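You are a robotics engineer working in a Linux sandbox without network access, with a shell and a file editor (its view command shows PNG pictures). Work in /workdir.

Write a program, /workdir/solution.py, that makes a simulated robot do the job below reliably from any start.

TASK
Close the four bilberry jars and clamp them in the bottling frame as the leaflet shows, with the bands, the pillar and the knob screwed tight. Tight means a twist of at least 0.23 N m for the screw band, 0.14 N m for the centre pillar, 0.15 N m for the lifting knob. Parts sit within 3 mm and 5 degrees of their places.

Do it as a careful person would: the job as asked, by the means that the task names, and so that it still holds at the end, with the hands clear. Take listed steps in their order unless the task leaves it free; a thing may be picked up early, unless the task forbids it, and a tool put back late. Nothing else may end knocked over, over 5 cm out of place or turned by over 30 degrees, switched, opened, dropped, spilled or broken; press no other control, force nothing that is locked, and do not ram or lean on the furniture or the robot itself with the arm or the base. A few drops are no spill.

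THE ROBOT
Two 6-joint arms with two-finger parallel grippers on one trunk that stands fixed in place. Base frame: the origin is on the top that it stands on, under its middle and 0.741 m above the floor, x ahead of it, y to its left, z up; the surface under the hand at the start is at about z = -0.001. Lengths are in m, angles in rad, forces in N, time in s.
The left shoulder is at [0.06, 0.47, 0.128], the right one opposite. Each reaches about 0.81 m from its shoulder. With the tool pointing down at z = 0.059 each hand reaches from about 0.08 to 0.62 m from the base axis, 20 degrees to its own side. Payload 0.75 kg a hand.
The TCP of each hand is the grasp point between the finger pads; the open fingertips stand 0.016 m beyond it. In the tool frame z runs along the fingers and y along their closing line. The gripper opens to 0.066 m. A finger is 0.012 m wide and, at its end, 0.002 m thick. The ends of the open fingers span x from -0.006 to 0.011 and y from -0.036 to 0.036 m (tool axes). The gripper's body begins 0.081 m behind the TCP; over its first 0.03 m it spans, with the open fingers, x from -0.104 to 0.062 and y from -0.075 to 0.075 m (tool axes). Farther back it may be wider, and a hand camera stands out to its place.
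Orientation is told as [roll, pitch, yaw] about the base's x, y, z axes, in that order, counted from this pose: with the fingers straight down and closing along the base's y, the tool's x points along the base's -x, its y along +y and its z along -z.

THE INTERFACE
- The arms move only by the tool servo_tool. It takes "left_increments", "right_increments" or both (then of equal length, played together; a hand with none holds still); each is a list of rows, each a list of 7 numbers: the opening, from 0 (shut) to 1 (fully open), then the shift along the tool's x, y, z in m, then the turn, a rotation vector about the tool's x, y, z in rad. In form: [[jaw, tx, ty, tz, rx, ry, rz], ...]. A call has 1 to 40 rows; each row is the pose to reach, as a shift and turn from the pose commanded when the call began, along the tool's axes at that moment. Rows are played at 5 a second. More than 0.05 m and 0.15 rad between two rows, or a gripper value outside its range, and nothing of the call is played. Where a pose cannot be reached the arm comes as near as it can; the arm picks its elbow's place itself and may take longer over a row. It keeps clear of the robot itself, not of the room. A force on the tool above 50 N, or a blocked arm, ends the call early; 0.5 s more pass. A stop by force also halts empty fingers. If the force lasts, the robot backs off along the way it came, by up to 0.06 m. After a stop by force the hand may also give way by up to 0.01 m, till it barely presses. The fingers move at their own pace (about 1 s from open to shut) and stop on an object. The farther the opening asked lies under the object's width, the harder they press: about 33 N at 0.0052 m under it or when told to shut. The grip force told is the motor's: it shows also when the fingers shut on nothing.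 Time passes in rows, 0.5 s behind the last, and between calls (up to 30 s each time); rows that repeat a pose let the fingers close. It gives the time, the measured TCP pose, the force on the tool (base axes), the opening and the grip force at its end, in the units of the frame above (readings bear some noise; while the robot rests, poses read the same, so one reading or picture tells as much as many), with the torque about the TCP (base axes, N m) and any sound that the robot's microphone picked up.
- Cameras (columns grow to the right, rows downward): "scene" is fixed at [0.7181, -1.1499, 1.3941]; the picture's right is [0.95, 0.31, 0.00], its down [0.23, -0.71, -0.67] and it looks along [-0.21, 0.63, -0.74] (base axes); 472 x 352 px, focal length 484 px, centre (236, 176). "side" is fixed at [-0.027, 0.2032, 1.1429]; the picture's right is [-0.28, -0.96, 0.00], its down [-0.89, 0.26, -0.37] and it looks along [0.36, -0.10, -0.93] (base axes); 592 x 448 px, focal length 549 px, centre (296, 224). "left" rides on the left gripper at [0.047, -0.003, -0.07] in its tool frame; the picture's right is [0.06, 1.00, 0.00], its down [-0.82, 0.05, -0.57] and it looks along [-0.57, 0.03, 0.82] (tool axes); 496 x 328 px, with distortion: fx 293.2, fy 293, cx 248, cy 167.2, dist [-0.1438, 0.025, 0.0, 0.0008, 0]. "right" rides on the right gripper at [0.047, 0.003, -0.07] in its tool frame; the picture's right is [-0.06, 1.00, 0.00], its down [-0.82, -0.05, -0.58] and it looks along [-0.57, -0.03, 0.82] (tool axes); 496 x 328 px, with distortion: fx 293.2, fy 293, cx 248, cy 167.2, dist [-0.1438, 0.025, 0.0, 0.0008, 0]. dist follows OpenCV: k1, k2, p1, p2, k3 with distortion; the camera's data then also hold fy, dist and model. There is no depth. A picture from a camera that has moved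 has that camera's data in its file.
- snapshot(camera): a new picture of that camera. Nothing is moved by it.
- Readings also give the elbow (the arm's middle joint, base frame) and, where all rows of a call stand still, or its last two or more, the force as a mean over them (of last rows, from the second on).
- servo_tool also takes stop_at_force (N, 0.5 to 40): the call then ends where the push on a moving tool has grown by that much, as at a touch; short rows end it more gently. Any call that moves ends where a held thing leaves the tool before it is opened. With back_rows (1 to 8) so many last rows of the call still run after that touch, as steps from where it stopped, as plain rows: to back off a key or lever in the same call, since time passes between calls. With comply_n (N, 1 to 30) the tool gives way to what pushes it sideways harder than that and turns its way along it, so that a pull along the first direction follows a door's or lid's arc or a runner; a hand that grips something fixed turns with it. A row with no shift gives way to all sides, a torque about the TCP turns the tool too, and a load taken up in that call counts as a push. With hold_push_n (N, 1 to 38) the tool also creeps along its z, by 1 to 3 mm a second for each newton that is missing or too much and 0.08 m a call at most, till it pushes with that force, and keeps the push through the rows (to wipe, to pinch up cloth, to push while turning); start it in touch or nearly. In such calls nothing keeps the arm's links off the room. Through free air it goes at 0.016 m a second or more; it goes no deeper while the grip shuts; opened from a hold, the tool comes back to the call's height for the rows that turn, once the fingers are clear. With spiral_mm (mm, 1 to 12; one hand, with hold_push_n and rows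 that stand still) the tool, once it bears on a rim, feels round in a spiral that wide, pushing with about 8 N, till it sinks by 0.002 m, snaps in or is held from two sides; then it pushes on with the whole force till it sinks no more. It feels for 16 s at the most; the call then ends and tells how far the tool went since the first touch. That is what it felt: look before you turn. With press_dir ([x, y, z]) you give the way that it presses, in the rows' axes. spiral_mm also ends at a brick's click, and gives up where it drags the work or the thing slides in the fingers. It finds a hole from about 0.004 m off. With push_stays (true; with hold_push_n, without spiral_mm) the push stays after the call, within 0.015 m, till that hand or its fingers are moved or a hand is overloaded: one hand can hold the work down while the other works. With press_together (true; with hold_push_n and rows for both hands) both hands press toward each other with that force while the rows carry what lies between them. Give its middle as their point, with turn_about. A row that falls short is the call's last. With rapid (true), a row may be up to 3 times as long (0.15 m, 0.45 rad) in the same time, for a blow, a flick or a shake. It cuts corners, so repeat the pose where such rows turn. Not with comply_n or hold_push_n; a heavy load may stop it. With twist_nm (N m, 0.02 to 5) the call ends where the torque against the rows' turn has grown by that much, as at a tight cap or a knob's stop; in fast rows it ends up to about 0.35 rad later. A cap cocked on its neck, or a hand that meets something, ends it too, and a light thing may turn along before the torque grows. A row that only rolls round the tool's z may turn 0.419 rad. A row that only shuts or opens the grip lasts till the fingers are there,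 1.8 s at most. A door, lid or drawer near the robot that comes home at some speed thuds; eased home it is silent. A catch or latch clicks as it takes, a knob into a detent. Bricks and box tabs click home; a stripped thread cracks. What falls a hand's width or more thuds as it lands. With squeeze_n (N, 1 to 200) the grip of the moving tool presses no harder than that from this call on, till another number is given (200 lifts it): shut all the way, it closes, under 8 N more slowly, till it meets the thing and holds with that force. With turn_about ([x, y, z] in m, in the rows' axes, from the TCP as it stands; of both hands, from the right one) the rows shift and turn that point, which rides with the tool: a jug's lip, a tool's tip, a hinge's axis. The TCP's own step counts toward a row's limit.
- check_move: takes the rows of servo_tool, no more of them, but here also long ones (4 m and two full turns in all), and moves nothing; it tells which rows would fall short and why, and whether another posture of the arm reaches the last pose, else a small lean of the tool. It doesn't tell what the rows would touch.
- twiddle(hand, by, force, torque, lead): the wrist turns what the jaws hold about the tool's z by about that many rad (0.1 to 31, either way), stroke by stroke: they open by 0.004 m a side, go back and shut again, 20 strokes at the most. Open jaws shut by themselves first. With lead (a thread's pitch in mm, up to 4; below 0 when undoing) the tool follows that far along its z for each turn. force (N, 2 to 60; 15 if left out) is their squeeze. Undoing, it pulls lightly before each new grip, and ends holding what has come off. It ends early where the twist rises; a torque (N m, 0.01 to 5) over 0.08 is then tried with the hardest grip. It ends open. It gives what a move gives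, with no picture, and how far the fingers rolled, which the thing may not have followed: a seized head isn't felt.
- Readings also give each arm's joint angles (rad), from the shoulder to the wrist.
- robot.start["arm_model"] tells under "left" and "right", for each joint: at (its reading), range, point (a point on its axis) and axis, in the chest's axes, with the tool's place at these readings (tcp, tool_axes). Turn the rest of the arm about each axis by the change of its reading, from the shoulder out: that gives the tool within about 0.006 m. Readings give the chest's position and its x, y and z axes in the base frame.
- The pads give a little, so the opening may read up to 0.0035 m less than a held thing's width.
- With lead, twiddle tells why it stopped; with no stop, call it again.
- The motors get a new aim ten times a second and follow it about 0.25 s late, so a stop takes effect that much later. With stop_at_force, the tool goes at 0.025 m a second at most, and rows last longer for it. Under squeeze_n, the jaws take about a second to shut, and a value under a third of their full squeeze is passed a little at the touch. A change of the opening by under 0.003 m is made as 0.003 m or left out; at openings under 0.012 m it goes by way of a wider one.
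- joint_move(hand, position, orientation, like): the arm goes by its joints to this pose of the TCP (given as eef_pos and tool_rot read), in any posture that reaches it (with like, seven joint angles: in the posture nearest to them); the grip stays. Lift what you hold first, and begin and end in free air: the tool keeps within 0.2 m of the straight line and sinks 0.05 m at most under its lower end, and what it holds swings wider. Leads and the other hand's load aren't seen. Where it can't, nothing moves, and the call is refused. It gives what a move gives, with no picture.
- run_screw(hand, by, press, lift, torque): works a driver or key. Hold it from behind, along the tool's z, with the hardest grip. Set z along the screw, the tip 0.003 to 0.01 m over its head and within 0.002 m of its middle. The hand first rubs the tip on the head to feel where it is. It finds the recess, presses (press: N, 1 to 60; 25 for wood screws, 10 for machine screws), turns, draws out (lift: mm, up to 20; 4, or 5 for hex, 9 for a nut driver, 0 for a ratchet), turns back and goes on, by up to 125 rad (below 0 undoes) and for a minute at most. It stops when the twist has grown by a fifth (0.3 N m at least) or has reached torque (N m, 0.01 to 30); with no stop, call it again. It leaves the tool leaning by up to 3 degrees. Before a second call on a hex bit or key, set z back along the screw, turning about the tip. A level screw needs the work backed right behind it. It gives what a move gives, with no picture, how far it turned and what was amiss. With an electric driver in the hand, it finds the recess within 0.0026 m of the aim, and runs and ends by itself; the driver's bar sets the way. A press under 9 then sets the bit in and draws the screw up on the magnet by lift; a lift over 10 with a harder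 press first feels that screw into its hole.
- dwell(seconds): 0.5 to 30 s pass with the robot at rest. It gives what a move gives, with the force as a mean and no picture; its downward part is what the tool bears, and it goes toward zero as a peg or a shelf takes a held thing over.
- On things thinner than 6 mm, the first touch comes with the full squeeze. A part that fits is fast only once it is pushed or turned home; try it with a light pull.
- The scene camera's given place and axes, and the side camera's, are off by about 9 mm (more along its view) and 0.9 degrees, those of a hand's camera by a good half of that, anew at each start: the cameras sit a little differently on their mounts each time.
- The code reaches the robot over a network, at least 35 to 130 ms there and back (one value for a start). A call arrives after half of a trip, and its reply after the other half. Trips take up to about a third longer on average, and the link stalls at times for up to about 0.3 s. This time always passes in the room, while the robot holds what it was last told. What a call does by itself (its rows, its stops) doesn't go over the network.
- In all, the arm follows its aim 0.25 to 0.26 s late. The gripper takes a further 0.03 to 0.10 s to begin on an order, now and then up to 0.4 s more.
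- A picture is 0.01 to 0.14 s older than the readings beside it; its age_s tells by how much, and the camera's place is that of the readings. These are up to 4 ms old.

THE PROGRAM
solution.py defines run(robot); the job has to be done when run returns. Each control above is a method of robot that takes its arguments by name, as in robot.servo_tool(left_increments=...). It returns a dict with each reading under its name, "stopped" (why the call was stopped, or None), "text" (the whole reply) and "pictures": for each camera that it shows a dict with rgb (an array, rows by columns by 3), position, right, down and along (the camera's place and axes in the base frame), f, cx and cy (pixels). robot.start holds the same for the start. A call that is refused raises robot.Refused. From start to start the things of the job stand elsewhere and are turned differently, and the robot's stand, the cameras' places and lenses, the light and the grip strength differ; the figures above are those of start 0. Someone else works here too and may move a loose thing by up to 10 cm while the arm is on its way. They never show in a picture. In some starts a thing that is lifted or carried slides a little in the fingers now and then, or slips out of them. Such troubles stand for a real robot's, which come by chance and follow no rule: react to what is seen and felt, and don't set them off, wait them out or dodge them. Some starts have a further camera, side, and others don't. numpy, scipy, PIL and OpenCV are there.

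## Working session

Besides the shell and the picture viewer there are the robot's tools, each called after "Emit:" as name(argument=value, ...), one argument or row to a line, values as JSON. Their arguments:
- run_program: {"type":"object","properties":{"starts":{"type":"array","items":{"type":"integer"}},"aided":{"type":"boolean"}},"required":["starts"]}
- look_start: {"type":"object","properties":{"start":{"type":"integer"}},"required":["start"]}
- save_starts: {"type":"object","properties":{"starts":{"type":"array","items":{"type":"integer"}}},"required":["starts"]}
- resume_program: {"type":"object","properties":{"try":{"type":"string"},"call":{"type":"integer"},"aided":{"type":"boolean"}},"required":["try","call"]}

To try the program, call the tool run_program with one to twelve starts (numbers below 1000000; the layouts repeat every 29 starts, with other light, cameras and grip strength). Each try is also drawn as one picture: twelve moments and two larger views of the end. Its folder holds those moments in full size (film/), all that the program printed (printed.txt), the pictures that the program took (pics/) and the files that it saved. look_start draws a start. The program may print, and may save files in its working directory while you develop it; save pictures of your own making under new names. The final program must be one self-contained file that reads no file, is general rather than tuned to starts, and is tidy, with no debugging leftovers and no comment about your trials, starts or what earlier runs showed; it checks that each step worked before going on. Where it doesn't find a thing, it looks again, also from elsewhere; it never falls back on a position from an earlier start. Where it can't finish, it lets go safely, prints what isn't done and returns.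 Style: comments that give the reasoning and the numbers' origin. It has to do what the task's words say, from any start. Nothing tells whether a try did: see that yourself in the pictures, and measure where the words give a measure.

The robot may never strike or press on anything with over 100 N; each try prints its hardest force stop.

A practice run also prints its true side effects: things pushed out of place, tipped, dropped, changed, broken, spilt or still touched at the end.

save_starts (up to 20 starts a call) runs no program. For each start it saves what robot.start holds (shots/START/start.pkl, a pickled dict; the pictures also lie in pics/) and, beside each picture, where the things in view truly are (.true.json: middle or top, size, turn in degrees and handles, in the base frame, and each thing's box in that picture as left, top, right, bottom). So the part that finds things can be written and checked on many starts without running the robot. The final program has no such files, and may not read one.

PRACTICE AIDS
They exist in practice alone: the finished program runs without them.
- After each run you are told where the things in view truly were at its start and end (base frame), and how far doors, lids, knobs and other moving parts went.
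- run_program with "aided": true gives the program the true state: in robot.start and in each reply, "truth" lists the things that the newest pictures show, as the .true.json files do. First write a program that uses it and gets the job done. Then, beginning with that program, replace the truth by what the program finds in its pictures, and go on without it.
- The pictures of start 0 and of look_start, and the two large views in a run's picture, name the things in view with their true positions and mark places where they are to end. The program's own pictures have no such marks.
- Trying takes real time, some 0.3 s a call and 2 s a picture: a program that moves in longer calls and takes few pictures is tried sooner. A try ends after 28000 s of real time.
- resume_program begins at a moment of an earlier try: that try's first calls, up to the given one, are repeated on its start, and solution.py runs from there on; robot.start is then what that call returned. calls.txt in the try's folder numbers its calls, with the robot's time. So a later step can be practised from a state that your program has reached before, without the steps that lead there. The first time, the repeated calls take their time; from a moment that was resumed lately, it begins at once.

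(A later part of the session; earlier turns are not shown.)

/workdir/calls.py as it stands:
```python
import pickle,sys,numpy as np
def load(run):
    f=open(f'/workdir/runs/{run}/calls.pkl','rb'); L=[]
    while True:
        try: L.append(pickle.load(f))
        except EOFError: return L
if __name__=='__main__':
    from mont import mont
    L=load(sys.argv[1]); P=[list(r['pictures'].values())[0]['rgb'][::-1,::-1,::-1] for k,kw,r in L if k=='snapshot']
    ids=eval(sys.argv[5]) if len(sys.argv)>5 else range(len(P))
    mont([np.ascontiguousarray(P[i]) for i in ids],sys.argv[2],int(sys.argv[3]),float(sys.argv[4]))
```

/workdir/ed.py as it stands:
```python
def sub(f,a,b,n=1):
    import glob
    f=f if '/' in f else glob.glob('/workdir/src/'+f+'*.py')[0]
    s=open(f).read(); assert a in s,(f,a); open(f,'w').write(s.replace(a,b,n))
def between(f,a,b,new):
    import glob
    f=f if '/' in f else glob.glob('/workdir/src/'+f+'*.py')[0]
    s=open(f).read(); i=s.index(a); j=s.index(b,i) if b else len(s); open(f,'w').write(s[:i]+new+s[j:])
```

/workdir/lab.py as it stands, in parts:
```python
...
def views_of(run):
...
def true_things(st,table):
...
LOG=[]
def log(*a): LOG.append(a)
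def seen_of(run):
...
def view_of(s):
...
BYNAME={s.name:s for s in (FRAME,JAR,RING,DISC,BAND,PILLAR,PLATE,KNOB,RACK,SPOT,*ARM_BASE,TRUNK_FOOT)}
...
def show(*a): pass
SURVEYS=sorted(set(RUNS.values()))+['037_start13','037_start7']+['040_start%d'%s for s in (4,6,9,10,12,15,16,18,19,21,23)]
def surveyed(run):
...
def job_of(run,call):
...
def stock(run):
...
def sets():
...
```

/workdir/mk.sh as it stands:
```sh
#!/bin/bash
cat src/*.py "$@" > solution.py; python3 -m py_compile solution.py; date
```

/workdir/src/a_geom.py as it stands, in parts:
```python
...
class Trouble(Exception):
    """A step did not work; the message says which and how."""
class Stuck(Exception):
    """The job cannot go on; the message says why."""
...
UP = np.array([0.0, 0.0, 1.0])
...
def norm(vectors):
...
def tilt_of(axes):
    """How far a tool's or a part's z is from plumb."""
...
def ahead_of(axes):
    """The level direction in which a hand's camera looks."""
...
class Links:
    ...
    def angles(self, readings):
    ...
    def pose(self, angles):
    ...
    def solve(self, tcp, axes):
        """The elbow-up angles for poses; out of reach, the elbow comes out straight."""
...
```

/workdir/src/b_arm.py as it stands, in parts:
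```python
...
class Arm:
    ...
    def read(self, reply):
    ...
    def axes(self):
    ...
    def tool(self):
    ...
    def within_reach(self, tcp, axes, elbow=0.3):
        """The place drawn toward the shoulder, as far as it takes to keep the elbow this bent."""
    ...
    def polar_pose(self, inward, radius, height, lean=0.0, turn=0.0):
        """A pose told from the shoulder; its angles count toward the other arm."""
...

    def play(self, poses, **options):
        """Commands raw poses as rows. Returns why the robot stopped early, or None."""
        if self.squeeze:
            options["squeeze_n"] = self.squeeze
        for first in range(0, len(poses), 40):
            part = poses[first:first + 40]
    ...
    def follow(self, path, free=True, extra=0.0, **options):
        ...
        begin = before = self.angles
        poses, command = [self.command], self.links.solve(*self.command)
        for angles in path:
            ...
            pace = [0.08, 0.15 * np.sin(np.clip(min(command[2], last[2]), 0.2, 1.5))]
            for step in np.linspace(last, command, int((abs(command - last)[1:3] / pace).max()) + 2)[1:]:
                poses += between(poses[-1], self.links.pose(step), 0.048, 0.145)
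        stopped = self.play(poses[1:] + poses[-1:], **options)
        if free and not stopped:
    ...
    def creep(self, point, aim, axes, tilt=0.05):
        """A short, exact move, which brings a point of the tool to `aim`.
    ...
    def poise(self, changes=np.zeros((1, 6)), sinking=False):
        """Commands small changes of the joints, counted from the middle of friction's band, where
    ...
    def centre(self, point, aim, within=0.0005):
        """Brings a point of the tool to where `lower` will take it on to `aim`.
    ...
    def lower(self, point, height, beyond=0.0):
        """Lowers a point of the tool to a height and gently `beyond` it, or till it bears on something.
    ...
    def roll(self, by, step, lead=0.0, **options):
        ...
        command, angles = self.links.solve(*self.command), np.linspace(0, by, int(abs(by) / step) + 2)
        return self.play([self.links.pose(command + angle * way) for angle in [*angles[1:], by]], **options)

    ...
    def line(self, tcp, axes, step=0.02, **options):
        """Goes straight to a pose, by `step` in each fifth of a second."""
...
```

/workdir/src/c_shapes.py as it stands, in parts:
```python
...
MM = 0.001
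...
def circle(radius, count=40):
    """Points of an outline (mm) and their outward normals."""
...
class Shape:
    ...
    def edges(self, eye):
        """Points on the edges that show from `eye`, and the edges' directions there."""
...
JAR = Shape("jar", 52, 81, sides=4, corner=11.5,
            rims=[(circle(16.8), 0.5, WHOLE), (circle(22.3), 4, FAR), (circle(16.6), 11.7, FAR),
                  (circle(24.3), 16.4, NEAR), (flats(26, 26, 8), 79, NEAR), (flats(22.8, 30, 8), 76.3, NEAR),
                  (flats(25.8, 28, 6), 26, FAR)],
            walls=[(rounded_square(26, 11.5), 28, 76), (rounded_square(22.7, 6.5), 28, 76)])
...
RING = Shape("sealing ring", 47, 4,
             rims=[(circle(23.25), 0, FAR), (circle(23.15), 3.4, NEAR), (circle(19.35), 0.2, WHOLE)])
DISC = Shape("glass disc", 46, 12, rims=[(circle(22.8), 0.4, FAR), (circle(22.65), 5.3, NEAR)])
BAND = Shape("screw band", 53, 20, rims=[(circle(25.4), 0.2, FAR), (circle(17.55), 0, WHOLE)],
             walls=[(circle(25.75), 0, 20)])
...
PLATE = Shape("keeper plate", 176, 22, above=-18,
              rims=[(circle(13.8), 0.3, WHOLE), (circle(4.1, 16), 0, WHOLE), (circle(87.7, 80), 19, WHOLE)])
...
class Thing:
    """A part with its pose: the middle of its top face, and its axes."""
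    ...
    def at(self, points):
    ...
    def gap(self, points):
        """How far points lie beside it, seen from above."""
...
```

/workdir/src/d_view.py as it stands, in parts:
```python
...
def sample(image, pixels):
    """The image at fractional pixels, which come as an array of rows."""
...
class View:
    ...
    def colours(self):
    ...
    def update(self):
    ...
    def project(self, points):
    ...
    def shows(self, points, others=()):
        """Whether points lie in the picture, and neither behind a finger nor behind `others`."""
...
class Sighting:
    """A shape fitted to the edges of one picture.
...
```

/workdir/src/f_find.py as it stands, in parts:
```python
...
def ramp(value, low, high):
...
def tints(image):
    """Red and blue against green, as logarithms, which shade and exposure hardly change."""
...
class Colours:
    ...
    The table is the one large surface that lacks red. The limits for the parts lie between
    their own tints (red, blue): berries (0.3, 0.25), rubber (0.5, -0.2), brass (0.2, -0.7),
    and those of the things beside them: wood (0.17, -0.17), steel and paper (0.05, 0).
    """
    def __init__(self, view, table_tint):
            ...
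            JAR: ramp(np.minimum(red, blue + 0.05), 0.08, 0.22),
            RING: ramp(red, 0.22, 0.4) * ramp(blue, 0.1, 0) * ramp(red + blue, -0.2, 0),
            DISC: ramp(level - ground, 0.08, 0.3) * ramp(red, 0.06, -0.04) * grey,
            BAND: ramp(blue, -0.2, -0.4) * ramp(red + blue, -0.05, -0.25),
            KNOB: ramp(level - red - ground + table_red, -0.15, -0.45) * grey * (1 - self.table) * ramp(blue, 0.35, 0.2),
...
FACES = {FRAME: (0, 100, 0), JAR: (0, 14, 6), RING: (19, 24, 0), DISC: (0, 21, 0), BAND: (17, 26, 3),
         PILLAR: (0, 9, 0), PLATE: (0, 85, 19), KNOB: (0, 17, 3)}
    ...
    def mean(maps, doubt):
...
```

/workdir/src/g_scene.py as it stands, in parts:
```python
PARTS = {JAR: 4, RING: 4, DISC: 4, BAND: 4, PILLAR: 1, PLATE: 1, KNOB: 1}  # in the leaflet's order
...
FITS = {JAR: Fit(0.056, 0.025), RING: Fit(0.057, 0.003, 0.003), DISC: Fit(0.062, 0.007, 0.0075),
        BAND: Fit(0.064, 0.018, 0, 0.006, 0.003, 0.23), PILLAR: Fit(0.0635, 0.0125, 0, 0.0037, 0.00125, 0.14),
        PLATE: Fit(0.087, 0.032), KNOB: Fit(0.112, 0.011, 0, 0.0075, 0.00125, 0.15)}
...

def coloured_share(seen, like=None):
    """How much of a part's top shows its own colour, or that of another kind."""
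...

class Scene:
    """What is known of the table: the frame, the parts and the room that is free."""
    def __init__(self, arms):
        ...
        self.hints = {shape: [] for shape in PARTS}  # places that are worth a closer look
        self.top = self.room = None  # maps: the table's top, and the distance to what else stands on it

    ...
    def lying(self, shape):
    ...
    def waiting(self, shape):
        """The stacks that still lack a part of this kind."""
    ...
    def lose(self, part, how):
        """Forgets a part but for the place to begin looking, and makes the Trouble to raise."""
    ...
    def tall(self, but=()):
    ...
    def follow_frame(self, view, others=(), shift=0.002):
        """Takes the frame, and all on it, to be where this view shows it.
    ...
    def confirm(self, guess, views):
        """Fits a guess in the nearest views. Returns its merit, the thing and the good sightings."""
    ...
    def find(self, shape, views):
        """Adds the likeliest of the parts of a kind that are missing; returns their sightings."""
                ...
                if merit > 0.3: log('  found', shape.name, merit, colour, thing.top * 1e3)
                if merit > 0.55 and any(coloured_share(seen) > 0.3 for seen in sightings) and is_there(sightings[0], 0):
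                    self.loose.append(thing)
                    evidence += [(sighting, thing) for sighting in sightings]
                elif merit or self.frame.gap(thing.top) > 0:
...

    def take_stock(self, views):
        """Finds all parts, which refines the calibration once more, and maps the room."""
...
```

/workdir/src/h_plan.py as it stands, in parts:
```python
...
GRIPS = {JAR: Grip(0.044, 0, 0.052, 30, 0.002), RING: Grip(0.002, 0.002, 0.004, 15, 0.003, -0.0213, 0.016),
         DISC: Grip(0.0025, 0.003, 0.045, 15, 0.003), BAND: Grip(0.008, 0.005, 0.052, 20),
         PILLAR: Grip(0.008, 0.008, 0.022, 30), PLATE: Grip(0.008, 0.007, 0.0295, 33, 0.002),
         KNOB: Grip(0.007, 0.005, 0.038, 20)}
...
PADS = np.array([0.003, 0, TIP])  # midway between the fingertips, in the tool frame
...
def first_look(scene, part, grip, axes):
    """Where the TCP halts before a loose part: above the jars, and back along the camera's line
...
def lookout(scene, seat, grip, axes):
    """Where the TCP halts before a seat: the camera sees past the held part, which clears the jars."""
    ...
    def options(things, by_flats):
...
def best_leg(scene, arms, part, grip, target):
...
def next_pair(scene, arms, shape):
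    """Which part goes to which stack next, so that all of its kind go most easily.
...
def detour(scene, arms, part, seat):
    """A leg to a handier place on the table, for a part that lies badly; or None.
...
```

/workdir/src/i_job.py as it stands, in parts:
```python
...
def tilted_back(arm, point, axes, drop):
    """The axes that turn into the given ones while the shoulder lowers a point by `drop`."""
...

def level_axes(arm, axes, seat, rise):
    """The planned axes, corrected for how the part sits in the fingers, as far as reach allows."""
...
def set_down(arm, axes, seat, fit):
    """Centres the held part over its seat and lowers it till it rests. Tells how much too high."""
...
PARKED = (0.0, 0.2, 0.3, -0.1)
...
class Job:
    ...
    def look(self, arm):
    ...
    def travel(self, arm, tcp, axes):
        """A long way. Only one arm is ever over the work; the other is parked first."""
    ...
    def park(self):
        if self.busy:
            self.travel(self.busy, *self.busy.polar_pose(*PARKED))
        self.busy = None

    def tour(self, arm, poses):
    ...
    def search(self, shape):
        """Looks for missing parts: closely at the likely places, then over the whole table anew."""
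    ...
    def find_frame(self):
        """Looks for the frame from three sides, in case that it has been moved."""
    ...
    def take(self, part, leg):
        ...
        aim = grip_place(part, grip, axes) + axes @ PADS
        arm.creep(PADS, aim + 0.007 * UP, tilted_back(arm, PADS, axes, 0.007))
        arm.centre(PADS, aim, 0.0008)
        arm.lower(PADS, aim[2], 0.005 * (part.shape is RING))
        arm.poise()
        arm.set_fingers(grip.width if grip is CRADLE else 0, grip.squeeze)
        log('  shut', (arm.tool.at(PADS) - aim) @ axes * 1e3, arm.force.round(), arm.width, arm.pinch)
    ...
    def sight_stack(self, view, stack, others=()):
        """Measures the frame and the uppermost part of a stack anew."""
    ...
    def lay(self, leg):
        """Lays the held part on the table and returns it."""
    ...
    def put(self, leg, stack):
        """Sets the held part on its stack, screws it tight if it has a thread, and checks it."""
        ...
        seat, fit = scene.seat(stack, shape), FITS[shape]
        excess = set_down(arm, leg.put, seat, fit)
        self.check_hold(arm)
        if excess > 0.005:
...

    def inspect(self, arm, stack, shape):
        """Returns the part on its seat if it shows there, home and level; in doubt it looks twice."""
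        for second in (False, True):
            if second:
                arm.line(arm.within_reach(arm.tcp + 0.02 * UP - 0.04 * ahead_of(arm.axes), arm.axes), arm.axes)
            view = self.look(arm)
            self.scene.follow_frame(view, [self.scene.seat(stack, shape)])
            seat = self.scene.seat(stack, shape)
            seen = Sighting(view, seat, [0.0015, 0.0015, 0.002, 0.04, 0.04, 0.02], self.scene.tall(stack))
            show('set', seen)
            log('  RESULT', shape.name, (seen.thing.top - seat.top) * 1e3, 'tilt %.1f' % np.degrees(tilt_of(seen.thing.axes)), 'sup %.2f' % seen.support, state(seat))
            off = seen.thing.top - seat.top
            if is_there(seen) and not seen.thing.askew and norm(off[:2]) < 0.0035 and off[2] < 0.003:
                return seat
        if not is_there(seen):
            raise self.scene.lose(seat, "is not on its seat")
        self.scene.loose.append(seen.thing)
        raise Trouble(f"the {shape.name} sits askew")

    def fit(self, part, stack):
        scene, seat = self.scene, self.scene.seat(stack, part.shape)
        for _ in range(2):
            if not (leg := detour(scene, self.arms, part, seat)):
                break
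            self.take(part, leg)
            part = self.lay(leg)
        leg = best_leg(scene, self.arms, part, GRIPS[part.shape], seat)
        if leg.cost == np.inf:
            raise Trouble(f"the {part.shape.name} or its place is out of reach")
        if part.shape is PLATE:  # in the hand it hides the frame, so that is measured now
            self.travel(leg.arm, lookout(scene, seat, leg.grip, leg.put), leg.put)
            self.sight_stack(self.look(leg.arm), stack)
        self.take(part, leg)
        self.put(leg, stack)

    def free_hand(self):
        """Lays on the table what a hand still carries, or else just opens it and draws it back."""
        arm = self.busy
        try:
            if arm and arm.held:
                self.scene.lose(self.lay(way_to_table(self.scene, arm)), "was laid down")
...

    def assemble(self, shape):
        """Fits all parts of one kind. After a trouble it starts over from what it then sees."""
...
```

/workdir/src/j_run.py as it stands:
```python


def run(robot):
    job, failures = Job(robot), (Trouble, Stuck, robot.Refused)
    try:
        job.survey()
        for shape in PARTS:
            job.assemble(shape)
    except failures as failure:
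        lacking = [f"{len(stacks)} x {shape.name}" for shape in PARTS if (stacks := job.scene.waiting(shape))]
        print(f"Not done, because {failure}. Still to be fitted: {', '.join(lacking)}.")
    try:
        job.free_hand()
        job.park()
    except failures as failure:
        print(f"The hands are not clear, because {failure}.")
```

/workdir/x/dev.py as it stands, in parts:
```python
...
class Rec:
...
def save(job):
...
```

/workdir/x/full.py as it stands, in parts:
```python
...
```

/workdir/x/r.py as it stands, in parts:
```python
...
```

```bash
cd /workdir && cat > /tmp/e.py <<'E'
from ed import *
sub('b','''    def play(self, poses, **options):
        """Commands raw poses as rows. Returns why the robot stopped early, or None."""
        if self.squeeze:
            options["squeeze_n"] = self.squeeze
''','''    def play(self, poses, turn=0.145, **options):
        """Commands raw poses, in rows as short as the robot asks. Returns why it stopped early, or None."""
        poses = [pose for pair in itertools.pairwise([self.command, *poses]) for pose in between(*pair, 0.048, turn)]
        if self.squeeze:
            options["squeeze_n"] = self.squeeze
''')
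sub('b','poses, command = [self.command], self.links.solve(*self.command)','poses, command = [], self.links.solve(*self.command)')
sub('b','''            for step in np.linspace(last, command, int((abs(command - last)[1:3] / pace).max()) + 2)[1:]:
                poses += between(poses[-1], self.links.pose(step), 0.048, 0.145)
        stopped = self.play(poses[1:] + poses[-1:], **options)''','''            steps = np.linspace(last, command, int((abs(command - last)[1:3] / pace).max()) + 2)
            poses += [self.links.pose(step) for step in steps[1:]]
        stopped = self.play(poses + poses[-1:], **options)''')
sub('b','for angle in [*angles[1:], by]], **options)','for angle in [*angles[1:], by]], 0.41, **options)')
sub('f','''their own tints (red, blue): berries (0.3, 0.25), rubber (0.5, -0.2), brass (0.2, -0.7),
    and those of the things beside them: wood (0.17, -0.17), steel and paper (0.05, 0).''','''their own tints (red, blue): berries (0.3, 0.25), rubber (0.5, -0.2) to (0.8, -1.2), brass
    (0.25, -0.8), and those of the things beside them: wood (0.17, -0.17), steel and paper (0.05, 0).''')
sub('f','ramp(red + blue, -0.2, 0)','ramp(red + 0.4 * blue, 0.1, 0.2)')
sub('f','ramp(red + blue, -0.05, -0.25)','ramp(red + 0.4 * blue, 0.22, 0.12)')
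sub('i','''            self.travel(self.busy, *self.busy.polar_pose(*PARKED))
''','''            self.travel(self.busy, *self.busy.polar_pose(*PARKED))
            self.busy.command_known = False  # a stop of the other arm resets this one's command too
''')
sub('i','''        arm.creep(PADS, aim + 0.007 * UP, tilted_back(arm, PADS, axes, 0.007))
        arm.centre(PADS, aim, 0.0008)
        arm.lower(PADS, aim[2], 0.005 * (part.shape is RING))
        arm.poise()
''','''        straddle(arm, aim, axes, part.shape is RING)
''')
sub('i','''def level_axes(''','''def straddle(arm, aim, axes, grounded):
    """Lowers the open fingers to a grip; if `grounded`, till their tips stand on what bears the part."""
    for _ in range(3):  # the shoulder sticks and slips, and may end some millimetres too deep
        arm.creep(PADS, aim + 0.007 * UP, tilted_back(arm, PADS, axes, 0.007))
        arm.centre(PADS, aim, 0.0008)
        arm.lower(PADS, aim[2], 0.005 * grounded)
        arm.poise()
        if grounded or arm.tool.at(PADS)[2] > aim[2] - 0.002:
            break


def level_axes(''')
E
python3 - < /tmp/e.py; ./mk.sh; head -20 lab.py | cut -c1-160; cat > /tmp/a.py <<'E'
from lab import *
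import glob
np.set_printoptions(precision=2,suppress=True,linewidth=200)
class X: pass
R={}
for d in sorted(glob.glob('runs/043_*'))+sorted(glob.glob('runs/041_*')):
    run=d.split('/')[1]; S=seen_of(run); j=job_of(run,min(int(f.split('job')[-1][:-4]) for f in glob.glob(d+'/job*.pkl')))
    for s in S:
        if s['shape'] in('sealing ring','glass disc','screw band','jar') and s['support']>.55:
            s['arm_'].table_tint=j.arms[s['arm']=='right'].table_tint
            x=X(); x.view=view_of(s); x.others=[Thing(BYNAME[n],t,a) for n,t,a in s['others']]; x.thing=Thing(BYNAME[s['shape']],s['top'],s['axes']); c=coloured_share(x)
            x.thing=Thing(RING,x.thing.at([0,0,{'jar':1,'glass disc':-4}.get(s['shape'],0)*MM]),s['axes'])
            R.setdefault((s['shape'],s['txt']),[]).append((c,coloured_share(x)))
for k,r in sorted(R.items()): print(k,len(r),*np.percentile(r,[0,5,50,95,100],axis=0).T)
E
python3 - < /tmp/a.py
```

```text
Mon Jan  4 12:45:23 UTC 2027
# offline helpers
import glob,pickle,json,time,sys,os
exec(''.join(open(f).read() for f in sorted(glob.glob('/workdir/src/*.py'))))
from calls import load
from mont import mont
np.set_printoptions(precision=2,suppress=True,linewidth=200)
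class Fake:
    def __init__(s,start): s.start=start
RUNS={**{s:f'008_start{s}' for s in (0,1,3,5,8,11,14,17,20,22,25,26)},2:'007_start2',27:'007_start27'}
def views_of(run):
    L=load(run); rb=Fake(L[0][2]); arms={n:Arm(rb,n) for n in('left','right')}; V=[]
    for k,kw,r in L[1:]:
        if k=='snapshot':
            v=View(arms[kw['camera']],r['pictures'][kw['camera']]); v.rgb=r['pictures'][kw['camera']]['rgb']; v.truth=r.get('truth'); V.append(v)
        elif 'left_eef_pos' in r:
            for a in arms.values(): a.read(r)
    return list(arms.values()),V
def old_views():
    rb=Fake(pickle.load(open('shots/1/start.pkl','rb'))); arms={n:Arm(rb,n) for n in('left','right')}; V=[]
    for l in pickle.load(open('runs/004_start1/log.pkl','rb')):
('glass disc', 'held') 58 [0.01 0.12 0.53 0.88 0.97] [0.   0.   0.   0.   0.02]
('glass disc', 'set') 62 [0.   0.01 0.77 1.   1.  ] [0.   0.   0.01 0.38 0.45]
('glass disc', 'take') 129 [0.05 0.4  0.99 1.   1.  ] [0.   0.   0.   0.   0.24]
('glass disc', 'target') 51 [0.   0.03 0.94 1.   1.  ] [0.   0.   0.03 0.17 0.21]
('jar', 'held') 57 [0.   0.   0.85 1.   1.  ] [0.   0.   0.   0.1  0.35]
('jar', 'set') 54 [0.5  0.65 0.99 1.   1.  ] [0.   0.   0.   0.13 0.26]
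('jar', 'take') 119 [0.03 0.36 1.   1.   1.  ] [0. 0. 0. 0. 0.]
('jar', 'target') 57 [0.55 0.63 1.   1.   1.  ] [0.09 0.1  0.13 0.18 0.2 ]
('screw band', 'held') 51 [0.86 0.96 1.   1.   1.  ] [0.   0.   0.   0.06 0.2 ]
('screw band', 'take') 167 [0.   0.36 1.   1.   1.  ] [0.   0.   0.   0.   0.13]
('sealing ring', 'held') 57 [0.89 0.98 1.   1.   1.  ] [0.89 0.98 1.   1.   1.  ]
('sealing ring', 'set') 59 [0.71 1.   1.   1.   1.  ] [0.71 1.   1.   1.   1.  ]
('sealing ring', 'shed') 54 [0.8 1.  1.  1.  1. ] [0.8 1.  1.  1.  1. ]
('sealing ring', 'take') 236 [0.67 0.94 1.   1.   1.  ] [0.67 0.94 1.   1.   1.  ]
('sealing ring', 'target') 53 [0.92 0.97 1.   1.   1.  ] [0.92 0.97 1.   1.   1.  ]
```

```bash
cd /workdir && cat > /tmp/e.py <<'E'
from ed import *
between('g','def coloured_share(','class Scene:','''def sight_seated(view, seat, others):
    """Fits a part on its seat: level, unless a steep lean matches clearly more of its edges."""
    level = Sighting(view, seat, [0.0015, 0.0015, 0.002, 0.04, 0.04, 0.02], others)
    if seat.shape not in (RING, DISC):
        return level
    leaning = Sighting(view, Thing(seat.shape, seat.top + 0.002 * UP), [0.002, 0.002, 0.002, 0.15, 0.15, 0], others)
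    return leaning if leaning.support > level.support + 0.1 else level


def coloured_share(seen, kind=None, below=0):
    """How much of a part's face shows its colour; or of another kind's, were one `below` it (mm)."""
    kind = kind or seen.thing.shape
    inner, outer, depth = FACES[kind]
    outline = circle((inner + outer) / 2)[0]
    points = seen.thing.at(np.column_stack([outline, np.full(len(outline), -depth - below)]) * MM)
    shown = seen.view.shows(points, seen.others)
    return sample(seen.view.colours.like[kind], seen.view.project(points)[None])[0] @ shown / max(shown.sum(), 1)


def is_there(seen, enough=0.55):
    """Whether a sighting shows its part: by most of its edges, or by some and its colour."""
    # A jar's mouth, a ring and a disc have much the same outline, but the glass veils rubber and berries.
    if seen.thing.shape is RING and coloured_share(seen) < 0.3:
        return False
    if seen.thing.shape is DISC and max(coloured_share(seen, RING, 4), coloured_share(seen, JAR, 4)) > 0.7:
        return False
    return seen.support >= enough or (seen.support > 0.3 and coloured_share(seen) > 0.4)


''')
sub('g','''        self.top = self.room = None''','''        self.doubted = []  # parts on the stacks that have to be looked at before more goes on them
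        self.top = self.room = None''')
sub('g','''                    self.loose.append(thing)
                    evidence''','''                    self.enter(thing)
                    evidence''')
sub('g','''    def take_stock(''','''    def enter(self, part):
        """Notes a part that was found. One without a thread may have fallen right into its place."""
        for stack in filter(None, self.waiting(part.shape)):
            if norm(part.top - self.seat(stack, part.shape).top) < 0.004 and not (part.askew or FITS[part.shape].thread):
                stack.append(part)
                self.doubted.append(part)
                return
        self.loose.append(part)

    def take_stock(''')
sub('i','''        excess = set_down(arm, leg.put, seat, fit)
''','''        if shape in (DISC, BAND):  # should it have to come off again, what lies under it may come along
            scene.doubted.append(stack[-1])
        excess = set_down(arm, leg.put, seat, fit)
''')
between('i','    def inspect(','    def free_hand(','''    def inspect(self, arm, stack, shape):
        """Returns the part on its seat if it shows there, home and level; in doubt it looks twice."""
        scene, sightings, errors = self.scene, [], []
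        for second in (False, True):
            if second:
                arm.line(arm.within_reach(arm.tcp + 0.02 * UP - 0.04 * ahead_of(arm.axes), arm.axes), arm.axes)
            view = self.look(arm)
            scene.follow_frame(view, [scene.seat(stack, shape)])
            seat = scene.seat(stack, shape)
            seen = sight_seated(view, seat, scene.tall(stack))
            show('set', seen)
            log('  RESULT', shape.name, (seen.thing.top - seat.top) * 1e3, 'tilt %.1f' % np.degrees(tilt_of(seen.thing.axes)), 'sup %.2f' % seen.support, state(seat))
            if is_there(seen):
                sightings.append(seen)
                errors.append((seen.thing.top - seat.top, seen.thing.axes[:, 2]))
                off, normal = np.mean(errors, 0)
                # A disc that leans on its soft ring by up to 7 degrees is pressed level by the band.
                if norm(normal[:2]) < (0.12 if shape is DISC else 0.052) and norm(off[:2]) < 0.0035 and off[2] < 0.003:
                    return seat
        if not sightings:
            raise scene.lose(seat, "is not on its seat")
        scene.loose.append(max(sightings, key=lambda seen: seen.support).thing)
        raise Trouble(f"the {shape.name} sits askew")

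    def fit(self, part, stack):
        """Brings one part onto its stack, by way of a handier place if need be."""
        scene, seat = self.scene, self.scene.seat(stack, part.shape)
        for _ in range(2):
            if not (leg := detour(scene, self.arms, part, seat)):
                break
            self.take(part, leg)
            part = self.lay(leg)
        leg = best_leg(scene, self.arms, part, GRIPS[part.shape], seat)
        if leg.cost == np.inf:
            raise Trouble(f"the {part.shape.name} or its place is out of reach")
        if stack[-1] in scene.doubted and part.gap(seat.top) > 0:
            self.travel(leg.arm, first_look(scene, seat, leg.grip, leg.put), leg.put)
            under = stack.pop()
            stack.append(self.inspect(leg.arm, stack, under.shape))
        if part.shape is PLATE:  # in the hand it hides the frame, so that is measured now
            self.travel(leg.arm, lookout(scene, seat, leg.grip, leg.put), leg.put)
            self.sight_stack(self.look(leg.arm), stack)
        self.take(part, leg)
        self.put(leg, stack)

''')
between('i','    def assemble(',None,'''    def assemble(self):
        """Fits the parts kind by kind. After a trouble it starts over from what it then sees."""
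        scene, troubles = self.scene, dict.fromkeys(PARTS, 0)
        while shape := next(filter(scene.waiting, PARTS), None):
            try:
                if self.frame_lost:
                    self.find_frame()
                if scene.hints[shape] or not scene.lying(shape):
                    self.search(shape)
                if scene.lying(shape):
                    self.fit(*next_pair(scene, self.arms, shape))
                elif scene.waiting(shape):
                    raise Stuck(f"a {shape.name} was not found")
            except Trouble as trouble:
                log('TROUBLE', trouble)
                troubles[shape] += 1
                if troubles[shape] > 15:
                    raise
                self.free_hand()
            save(self)


''')
sub('j','''        for shape in PARTS:
            job.assemble(shape)
''','''        job.assemble()
''')
sub('/workdir/x/full.py','''        for shape in PARTS:
            job.assemble(shape)
            if shape is upto: break
''','''        job.assemble()
''')
s=open('/workdir/src/j_run.py').read().lstrip('\n'); open('/workdir/src/j_run.py','w').write(s)
E
python3 - < /tmp/e.py; ./mk.sh x/dev.py x/full.py x/r.py; cat > /tmp/a.py <<'E'
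from lab import *
S=sets(); R={}
for s in S:
    if s['txt']!='set': continue
    v=view_of(s); g=s['guess']
    x=sight_seated(v,Thing(DISC,g.top+(g.shape is RING)*.005*UP),s['oth'])
    R.setdefault(s['shape'],[]).append((x.support,coloured_share(x,RING,4),coloured_share(x,JAR,4),is_there(x)))
for k,r in R.items(): print(k,len(r)); print(np.percentile(np.array(r,float),[0,5,25,50,75,95,100],axis=0).T)
E
python3 - < /tmp/a.py
```

```text
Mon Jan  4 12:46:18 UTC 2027
sealing ring 59
[[0.89 0.95 0.97 1.   1.   1.   1.  ]
 [0.97 1.   1.   1.   1.   1.   1.  ]
 [0.35 0.55 0.93 1.   1.   1.   1.  ]
 [0.   0.   0.   0.   0.   0.   0.  ]]
glass disc 63
[[0.76 0.79 0.86 0.92 0.95 1.   1.  ]
 [0.   0.   0.   0.   0.18 0.34 0.44]
 [0.   0.   0.   0.   0.   0.   0.  ]
 [1.   1.   1.   1.   1.   1.   1.  ]]
```

```bash
cd /workdir && cat > /tmp/a.py <<'E'
from lab import *
import glob
Scene.robot_parts=[]
runs=[d.split('/')[1] for d in sorted(glob.glob('runs/043_*'))+sorted(glob.glob('runs/041_*'))]+SURVEYS
for run in runs[int(os.environ['K'])::2]:
    if run>='041':
        j=job_of(run,min(int(f.split('job')[-1][:-4]) for f in glob.glob(f'runs/{run}/job*.pkl'))); sc=j.scene; arms,V=views_of(run); V=V[:22]
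        for a,b in zip(arms,j.arms): a.errors=b.errors; a.table_tint=b.table_tint
        for v in V: v.update()
    else: sc,_=stock(run); _,arms,V=surveyed(run)
    old=list(sc.loose); sc.loose=sc.lying(JAR); sc.rack=[]; sc.stacks=[[] for _ in range(5)]; sc.doubted=[]; o=[]
    for sh in (RING,DISC,BAND):
        LOG.clear(); sc.find(sh,V); F=[l for l in LOG if l[0]=='  found']
        o.append('%s %d bad %d m %.2f c %.2f'%(sh.name[-4:],len(sc.lying(sh)),sum(min(norm(t.top-u.top) for u in old if u.shape is sh)>.01 for t in sc.lying(sh)),min(l[2] for l in F),min(l[3] for l in F)))
    print(run,' | '.join(o),flush=True)
E
time (for k in 0 1; do K=$k OMP_NUM_THREADS=1 python3 - < /tmp/a.py > /tmp/o$k.txt 2>&1 & done; wait); cat /tmp/o0.txt /tmp/o1.txt
```

```text
043_start114 ring 4 bad 0 m 0.91 c 0.75 | disc 2 bad 0 m 0.42 c 0.23 | band 4 bad 0 m 0.85 c 0.68
043_start66 ring 4 bad 0 m 0.65 c 0.71 | disc 4 bad 0 m 0.73 c 0.74 | band 4 bad 0 m 0.92 c 0.69
043_start72 ring 4 bad 0 m 0.78 c 0.62 | disc 4 bad 0 m 0.76 c 0.74 | band 4 bad 0 m 0.93 c 0.69
043_start74 ring 4 bad 0 m 0.81 c 0.78 | disc 4 bad 0 m 0.64 c 0.95 | band 4 bad 0 m 0.95 c 0.63
043_start82 ring 4 bad 0 m 0.84 c 0.69 | disc 4 bad 0 m 0.83 c 0.96 | band 4 bad 0 m 0.93 c 0.65
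043_start84 ring 4 bad 0 m 0.78 c 0.71 | disc 4 bad 0 m 0.77 c 0.93 | band 4 bad 0 m 0.91 c 0.75
041_start67 ring 4 bad 0 m 0.80 c 0.73 | disc 4 bad 0 m 0.65 c 0.95 | band 4 bad 0 m 0.92 c 0.69
007_start2 ring 4 bad 0 m 0.78 c 0.68 | disc 4 bad 0 m 0.81 c 0.96 | band 4 bad 0 m 0.88 c 0.88
008_start0 ring 4 bad 0 m 0.81 c 0.66 | disc 4 bad 0 m 0.65 c 0.84 | band 4 bad 0 m 0.87 c 0.68
008_start11 ring 4 bad 0 m 0.78 c 0.75 | disc 4 bad 0 m 0.73 c 0.81 | band 4 bad 0 m 0.92 c 0.90
008_start17 ring 4 bad 0 m 0.77 c 0.70 | disc 4 bad 0 m 0.70 c 0.88 | band 4 bad 0 m 0.93 c 0.58
008_start22 ring 4 bad 0 m 0.67 c 0.61 | disc 4 bad 0 m 0.86 c 0.83 | band 4 bad 0 m 0.92 c 0.57
008_start26 ring 4 bad 0 m 0.85 c 0.68 | disc 4 bad 0 m 0.73 c 0.90 | band 4 bad 0 m 0.90 c 0.71
008_start5 ring 4 bad 0 m 0.90 c 0.69 | disc 4 bad 0 m 0.74 c 0.94 | band 4 bad 0 m 0.92 c 0.45
037_start13 ring 4 bad 0 m 0.76 c 0.64 | disc 4 bad 0 m 0.87 c 0.96 | band 4 bad 0 m 0.94 c 0.72
040_start4 ring 4 bad 0 m 0.73 c 0.77 | disc 4 bad 0 m 0.81 c 0.92 | band 4 bad 0 m 0.90 c 0.87
040_start9 ring 4 bad 0 m 0.83 c 0.70 | disc 4 bad 0 m 0.67 c 0.77 | band 4 bad 0 m 0.93 c 0.60
040_start12 ring 4 bad 0 m 0.72 c 0.67 | disc 4 bad 0 m 0.85 c 0.95 | band 4 bad 0 m 0.90 c 0.72
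040_start16 ring 4 bad 0 m 0.74 c 0.62 | disc 4 bad 0 m 0.71 c 0.76 | band 4 bad 0 m 0.95 c 0.47
040_start19 ring 4 bad 0 m 0.73 c 0.65 | disc 4 bad 0 m 0.73 c 0.91 | band 4 bad 0 m 0.92 c 0.66
040_start23 ring 4 bad 0 m 0.71 c 0.78 | disc 4 bad 0 m 0.81 c 0.88 | band 4 bad 0 m 0.90 c 0.89
043_start61 ring 4 bad 0 m 0.78 c 0.68 | disc 4 bad 0 m 0.74 c 0.92 | band 4 bad 0 m 0.79 c 0.76
043_start69 ring 4 bad 0 m 0.85 c 0.71 | disc 4 bad 0 m 0.78 c 0.96 | band 4 bad 0 m 0.92 c 0.89
043_start73 ring 4 bad 0 m 0.72 c 0.75 | disc 4 bad 0 m 0.76 c 0.86 | band 4 bad 0 m 0.92 c 0.68
043_start81 ring 4 bad 0 m 0.73 c 0.71 | disc 4 bad 0 m 0.78 c 0.89 | band 4 bad 0 m 0.92 c 0.87
043_start83 ring 4 bad 0 m 0.88 c 0.74 | disc 4 bad 0 m 0.72 c 0.84 | band 4 bad 0 m 0.91 c 0.84
043_start86 ring 4 bad 0 m 0.88 c 0.66 | disc 4 bad 0 m 0.67 c 0.63 | band 4 bad 0 m 0.93 c 0.87
041_start85 ring 4 bad 0 m 0.88 c 0.73 | disc 2 bad 0 m 0.30 c 0.30 | band 4 bad 0 m 0.93 c 0.81
007_start27 ring 4 bad 0 m 0.95 c 0.77 | disc 3 bad 0 m 0.39 c 0.60 | band 4 bad 0 m 0.94 c 0.61
008_start1 ring 4 bad 0 m 0.75 c 0.76 | disc 4 bad 0 m 0.72 c 0.97 | band 4 bad 0 m 0.91 c 0.90
008_start14 ring 4 bad 0 m 0.74 c 0.71 | disc 4 bad 0 m 0.72 c 0.94 | band 4 bad 0 m 0.93 c 0.64
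008_start20 ring 4 bad 0 m 0.79 c 0.62 | disc 4 bad 0 m 0.61 c 0.80 | band 4 bad 0 m 0.90 c 0.41
008_start25 ring 4 bad 0 m 0.79 c 0.59 | disc 4 bad 0 m 0.70 c 0.90 | band 4 bad 0 m 0.93 c 0.84
008_start3 ring 4 bad 0 m 0.80 c 0.72 | disc 4 bad 0 m 0.63 c 0.89 | band 4 bad 0 m 0.62 c 0.65
008_start8 ring 4 bad 0 m 0.77 c 0.82 | disc 4 bad 0 m 0.82 c 0.94 | band 4 bad 0 m 0.92 c 0.68
037_start7 ring 4 bad 0 m 0.78 c 0.65 | disc 4 bad 0 m 0.80 c 0.97 | band 4 bad 0 m 0.91 c 0.70
040_start6 ring 4 bad 0 m 0.67 c 0.72 | disc 4 bad 0 m 0.84 c 0.89 | band 4 bad 0 m 0.94 c 0.56
040_start10 ring 4 bad 0 m 0.63 c 0.64 | disc 3 bad 0 m 0.40 c 0.41 | band 4 bad 0 m 0.82 c 0.84
040_start15 ring 4 bad 0 m 0.75 c 0.68 | disc 4 bad 0 m 0.76 c 0.90 | band 4 bad 0 m 0.91 c 0.68
040_start18 ring 3 bad 1 m 0.52 c 0.26 | disc 4 bad 0 m 0.75 c 0.91 | band 4 bad 0 m 0.93 c 0.83
040_start21 ring 4 bad 0 m 0.78 c 0.74 | disc 4 bad 0 m 0.73 c 0.94 | band 4 bad 0 m 0.92 c 0.69
real	3m47.788s
user	7m18.298s
sys	0m4.814s
```

```bash
cd /workdir && cat > /tmp/a.py <<'E'
from lab import *
Scene.robot_parts=[]
run='040_start18'; sc,_=stock(run); _,arms,V=surveyed(run)
print([t.top*1e3 for t in sc.lying(RING)]); print([t.top*1e3 for t in true_things(18,0) if t.shape is RING])
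sc.loose=sc.lying(JAR); sc.rack=[]; sc.stacks=[[] for _ in range(5)]; sc.hints[RING]=[]
LOG.clear(); sc.find(RING,V); print(*LOG,sep='\n'); print(sc.hints[RING],[t.top*1e3 for t in sc.lying(RING)])
print([t['centre'] for v in V for t in v.truth or [] if t['name']=='sealing ring'][-6:])
E
python3 - < /tmp/a.py
```

```text
[array([375.  , -88.21,  24.41]), array([448.21, -99.69,  24.41]), array([301.92, -76.72,  24.41]), array([228.95, -65.34,  24.41])]
[array([228., -67.,  28.]), array([301., -78.,  28.]), array([374., -89.,  28.]), array([ 448., -100.,   28.])]
('  found', 'sealing ring', np.float64(0.9507510385553543), np.float64(0.7490944331486655), array([448.28, -99.45,  24.41]))
('  found', 'sealing ring', np.float64(0.9609161065471745), np.float64(0.7013679084365828), array([375.1 , -87.99,  24.41]))
('  found', 'sealing ring', np.float64(0.9482094423181724), np.float64(0.5679704183465983), array([302.44, -76.39,  24.41]))
('  found', 'sealing ring', np.float64(0.8913978475353109), np.float64(0.39163855984649665), array([229.13, -65.49,  24.41]))
('  found', 'sealing ring', np.float64(0.5630728529608174), np.float64(0.3718546920900281), array([302.32, -70.5 ,   0.91]))
('  found', 'sealing ring', np.float64(0.5208918214822538), np.float64(0.25920561253351593), array([230.17, -57.68,   0.91]))
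[array([ 0.3 , -0.08,  0.02]), array([ 0.23, -0.07,  0.02]), array([ 0.23, -0.06,  0.  ]), array([ 0.35, -0.08,  0.  ])] [array([448.28, -99.45,  24.41]), array([375.1 , -87.99,  24.41]), array([302.32, -70.5 ,   0.91])]
[[0.374, -0.089, 0.022], [0.448, -0.1, 0.022], [0.228, -0.067, 0.022], [0.301, -0.078, 0.022], [0.374, -0.089, 0.022], [0.448, -0.1, 0.022]]
```

```bash
cd /workdir && cat > /tmp/a.py <<'E'
from lab import *
Scene.robot_parts=[]
run='040_start18'; sc,_=stock(run); _,arms,V=surveyed(run); ims=[]
for t in sc.lying(RING)[2:]:
    m,th,S=sc.confirm(t,V); print([round(float(coloured_share(s)),2) for s in S])
    for s in S[:4]:
        p=s.view.project(t.top); im=cv2.getRectSubPix(np.ascontiguousarray(s.view.rgb[...,::-1]),(120,120),tuple(map(float,p))); ims.append(cv2.resize(im,None,fx=2,fy=2))
        o=circle(21.5)[0]; c=sample(s.view.image,s.view.project(s.thing.at(np.c_[o,np.zeros(40)]*MM))[None])[0]; print('  ',np.median(c,0),np.median(tints(c),1))
cv2.imwrite('/tmp/m.png',np.vstack([np.hstack(ims[:4]),np.hstack(ims[4:8])]))
E
python3 - < /tmp/a.py
```

```text
[0.03, 1.0, 0.96, 0.92, 0.95]
   [252.59 202.63 169.67] [ 0.21 -0.17]
   [216.64 130.09  93.2 ] [ 0.5  -0.31]
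   [228.29 146.04 111.86] [ 0.42 -0.26]
   [236.5  146.58 108.3 ] [ 0.45 -0.27]
[0.07, 0.79, 0.75, 0.64, 0.35]
   [243.78 192.7  162.07] [ 0.22 -0.16]
   [229.86 154.86 124.6 ] [ 0.36 -0.22]
   [166.69 113.72  96.25] [0.21 0.03]
   [199.22 131.81 112.67] [ 0.3  -0.07]
```

View /tmp/m.png

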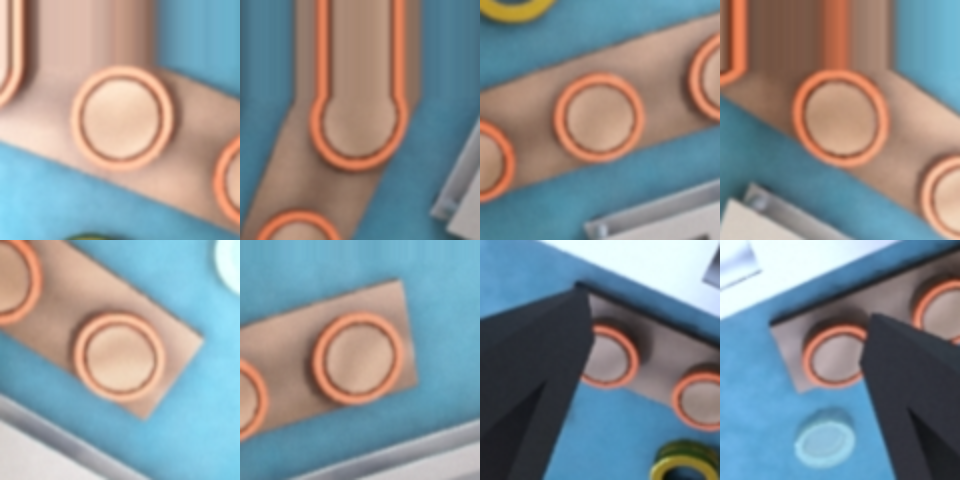

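```bash
cd /workdir && cat > /tmp/e.py <<'E'
from ed import *
sub('g','''    if seen.thing.shape is RING and coloured_share(seen) < 0.3:
        return False
''','''    if seen.thing.shape is RING and coloured_share(seen) < 0.3:
        return seen.support > 0.8  # glare may bleach it
''')
sub('g','any(coloured_share(seen) > 0.3 for seen in sightings) and is_there(sightings[0], 0):','any(coloured_share(seen) > 0.3 and is_there(seen, 0) for seen in sightings):')
E
python3 - < /tmp/e.py; cat > /tmp/a.py <<'E'
from lab import *
import glob
R=[]
for d in sorted(glob.glob('runs/043_*')):
    run=d.split('/')[1]; S=seen_of(run); j=job_of(run,min(int(f.split('job')[-1][:-4]) for f in glob.glob(d+'/job*.pkl')))
    for s in S:
        if s['shape']=='jar' and s['txt']=='set':
            s['arm_'].table_tint=j.arms[s['arm']=='right'].table_tint
            x=sight_seated(view_of(s),Thing(RING,s['top']+MM*UP),[]); R.append((x.support,coloured_share(x),is_there(x)))
print(np.percentile(np.array(R,float),[0,5,50,95,100],axis=0).T)
E
python3 - < /tmp/a.py;  ./mk.sh x/dev.py x/full.py x/r.py
```

```text
[[0.42 0.46 0.56 0.66 0.7 ]
 [0.   0.   0.   0.02 0.05]
 [0.   0.   0.   0.   0.  ]]
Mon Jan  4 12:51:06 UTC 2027
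```

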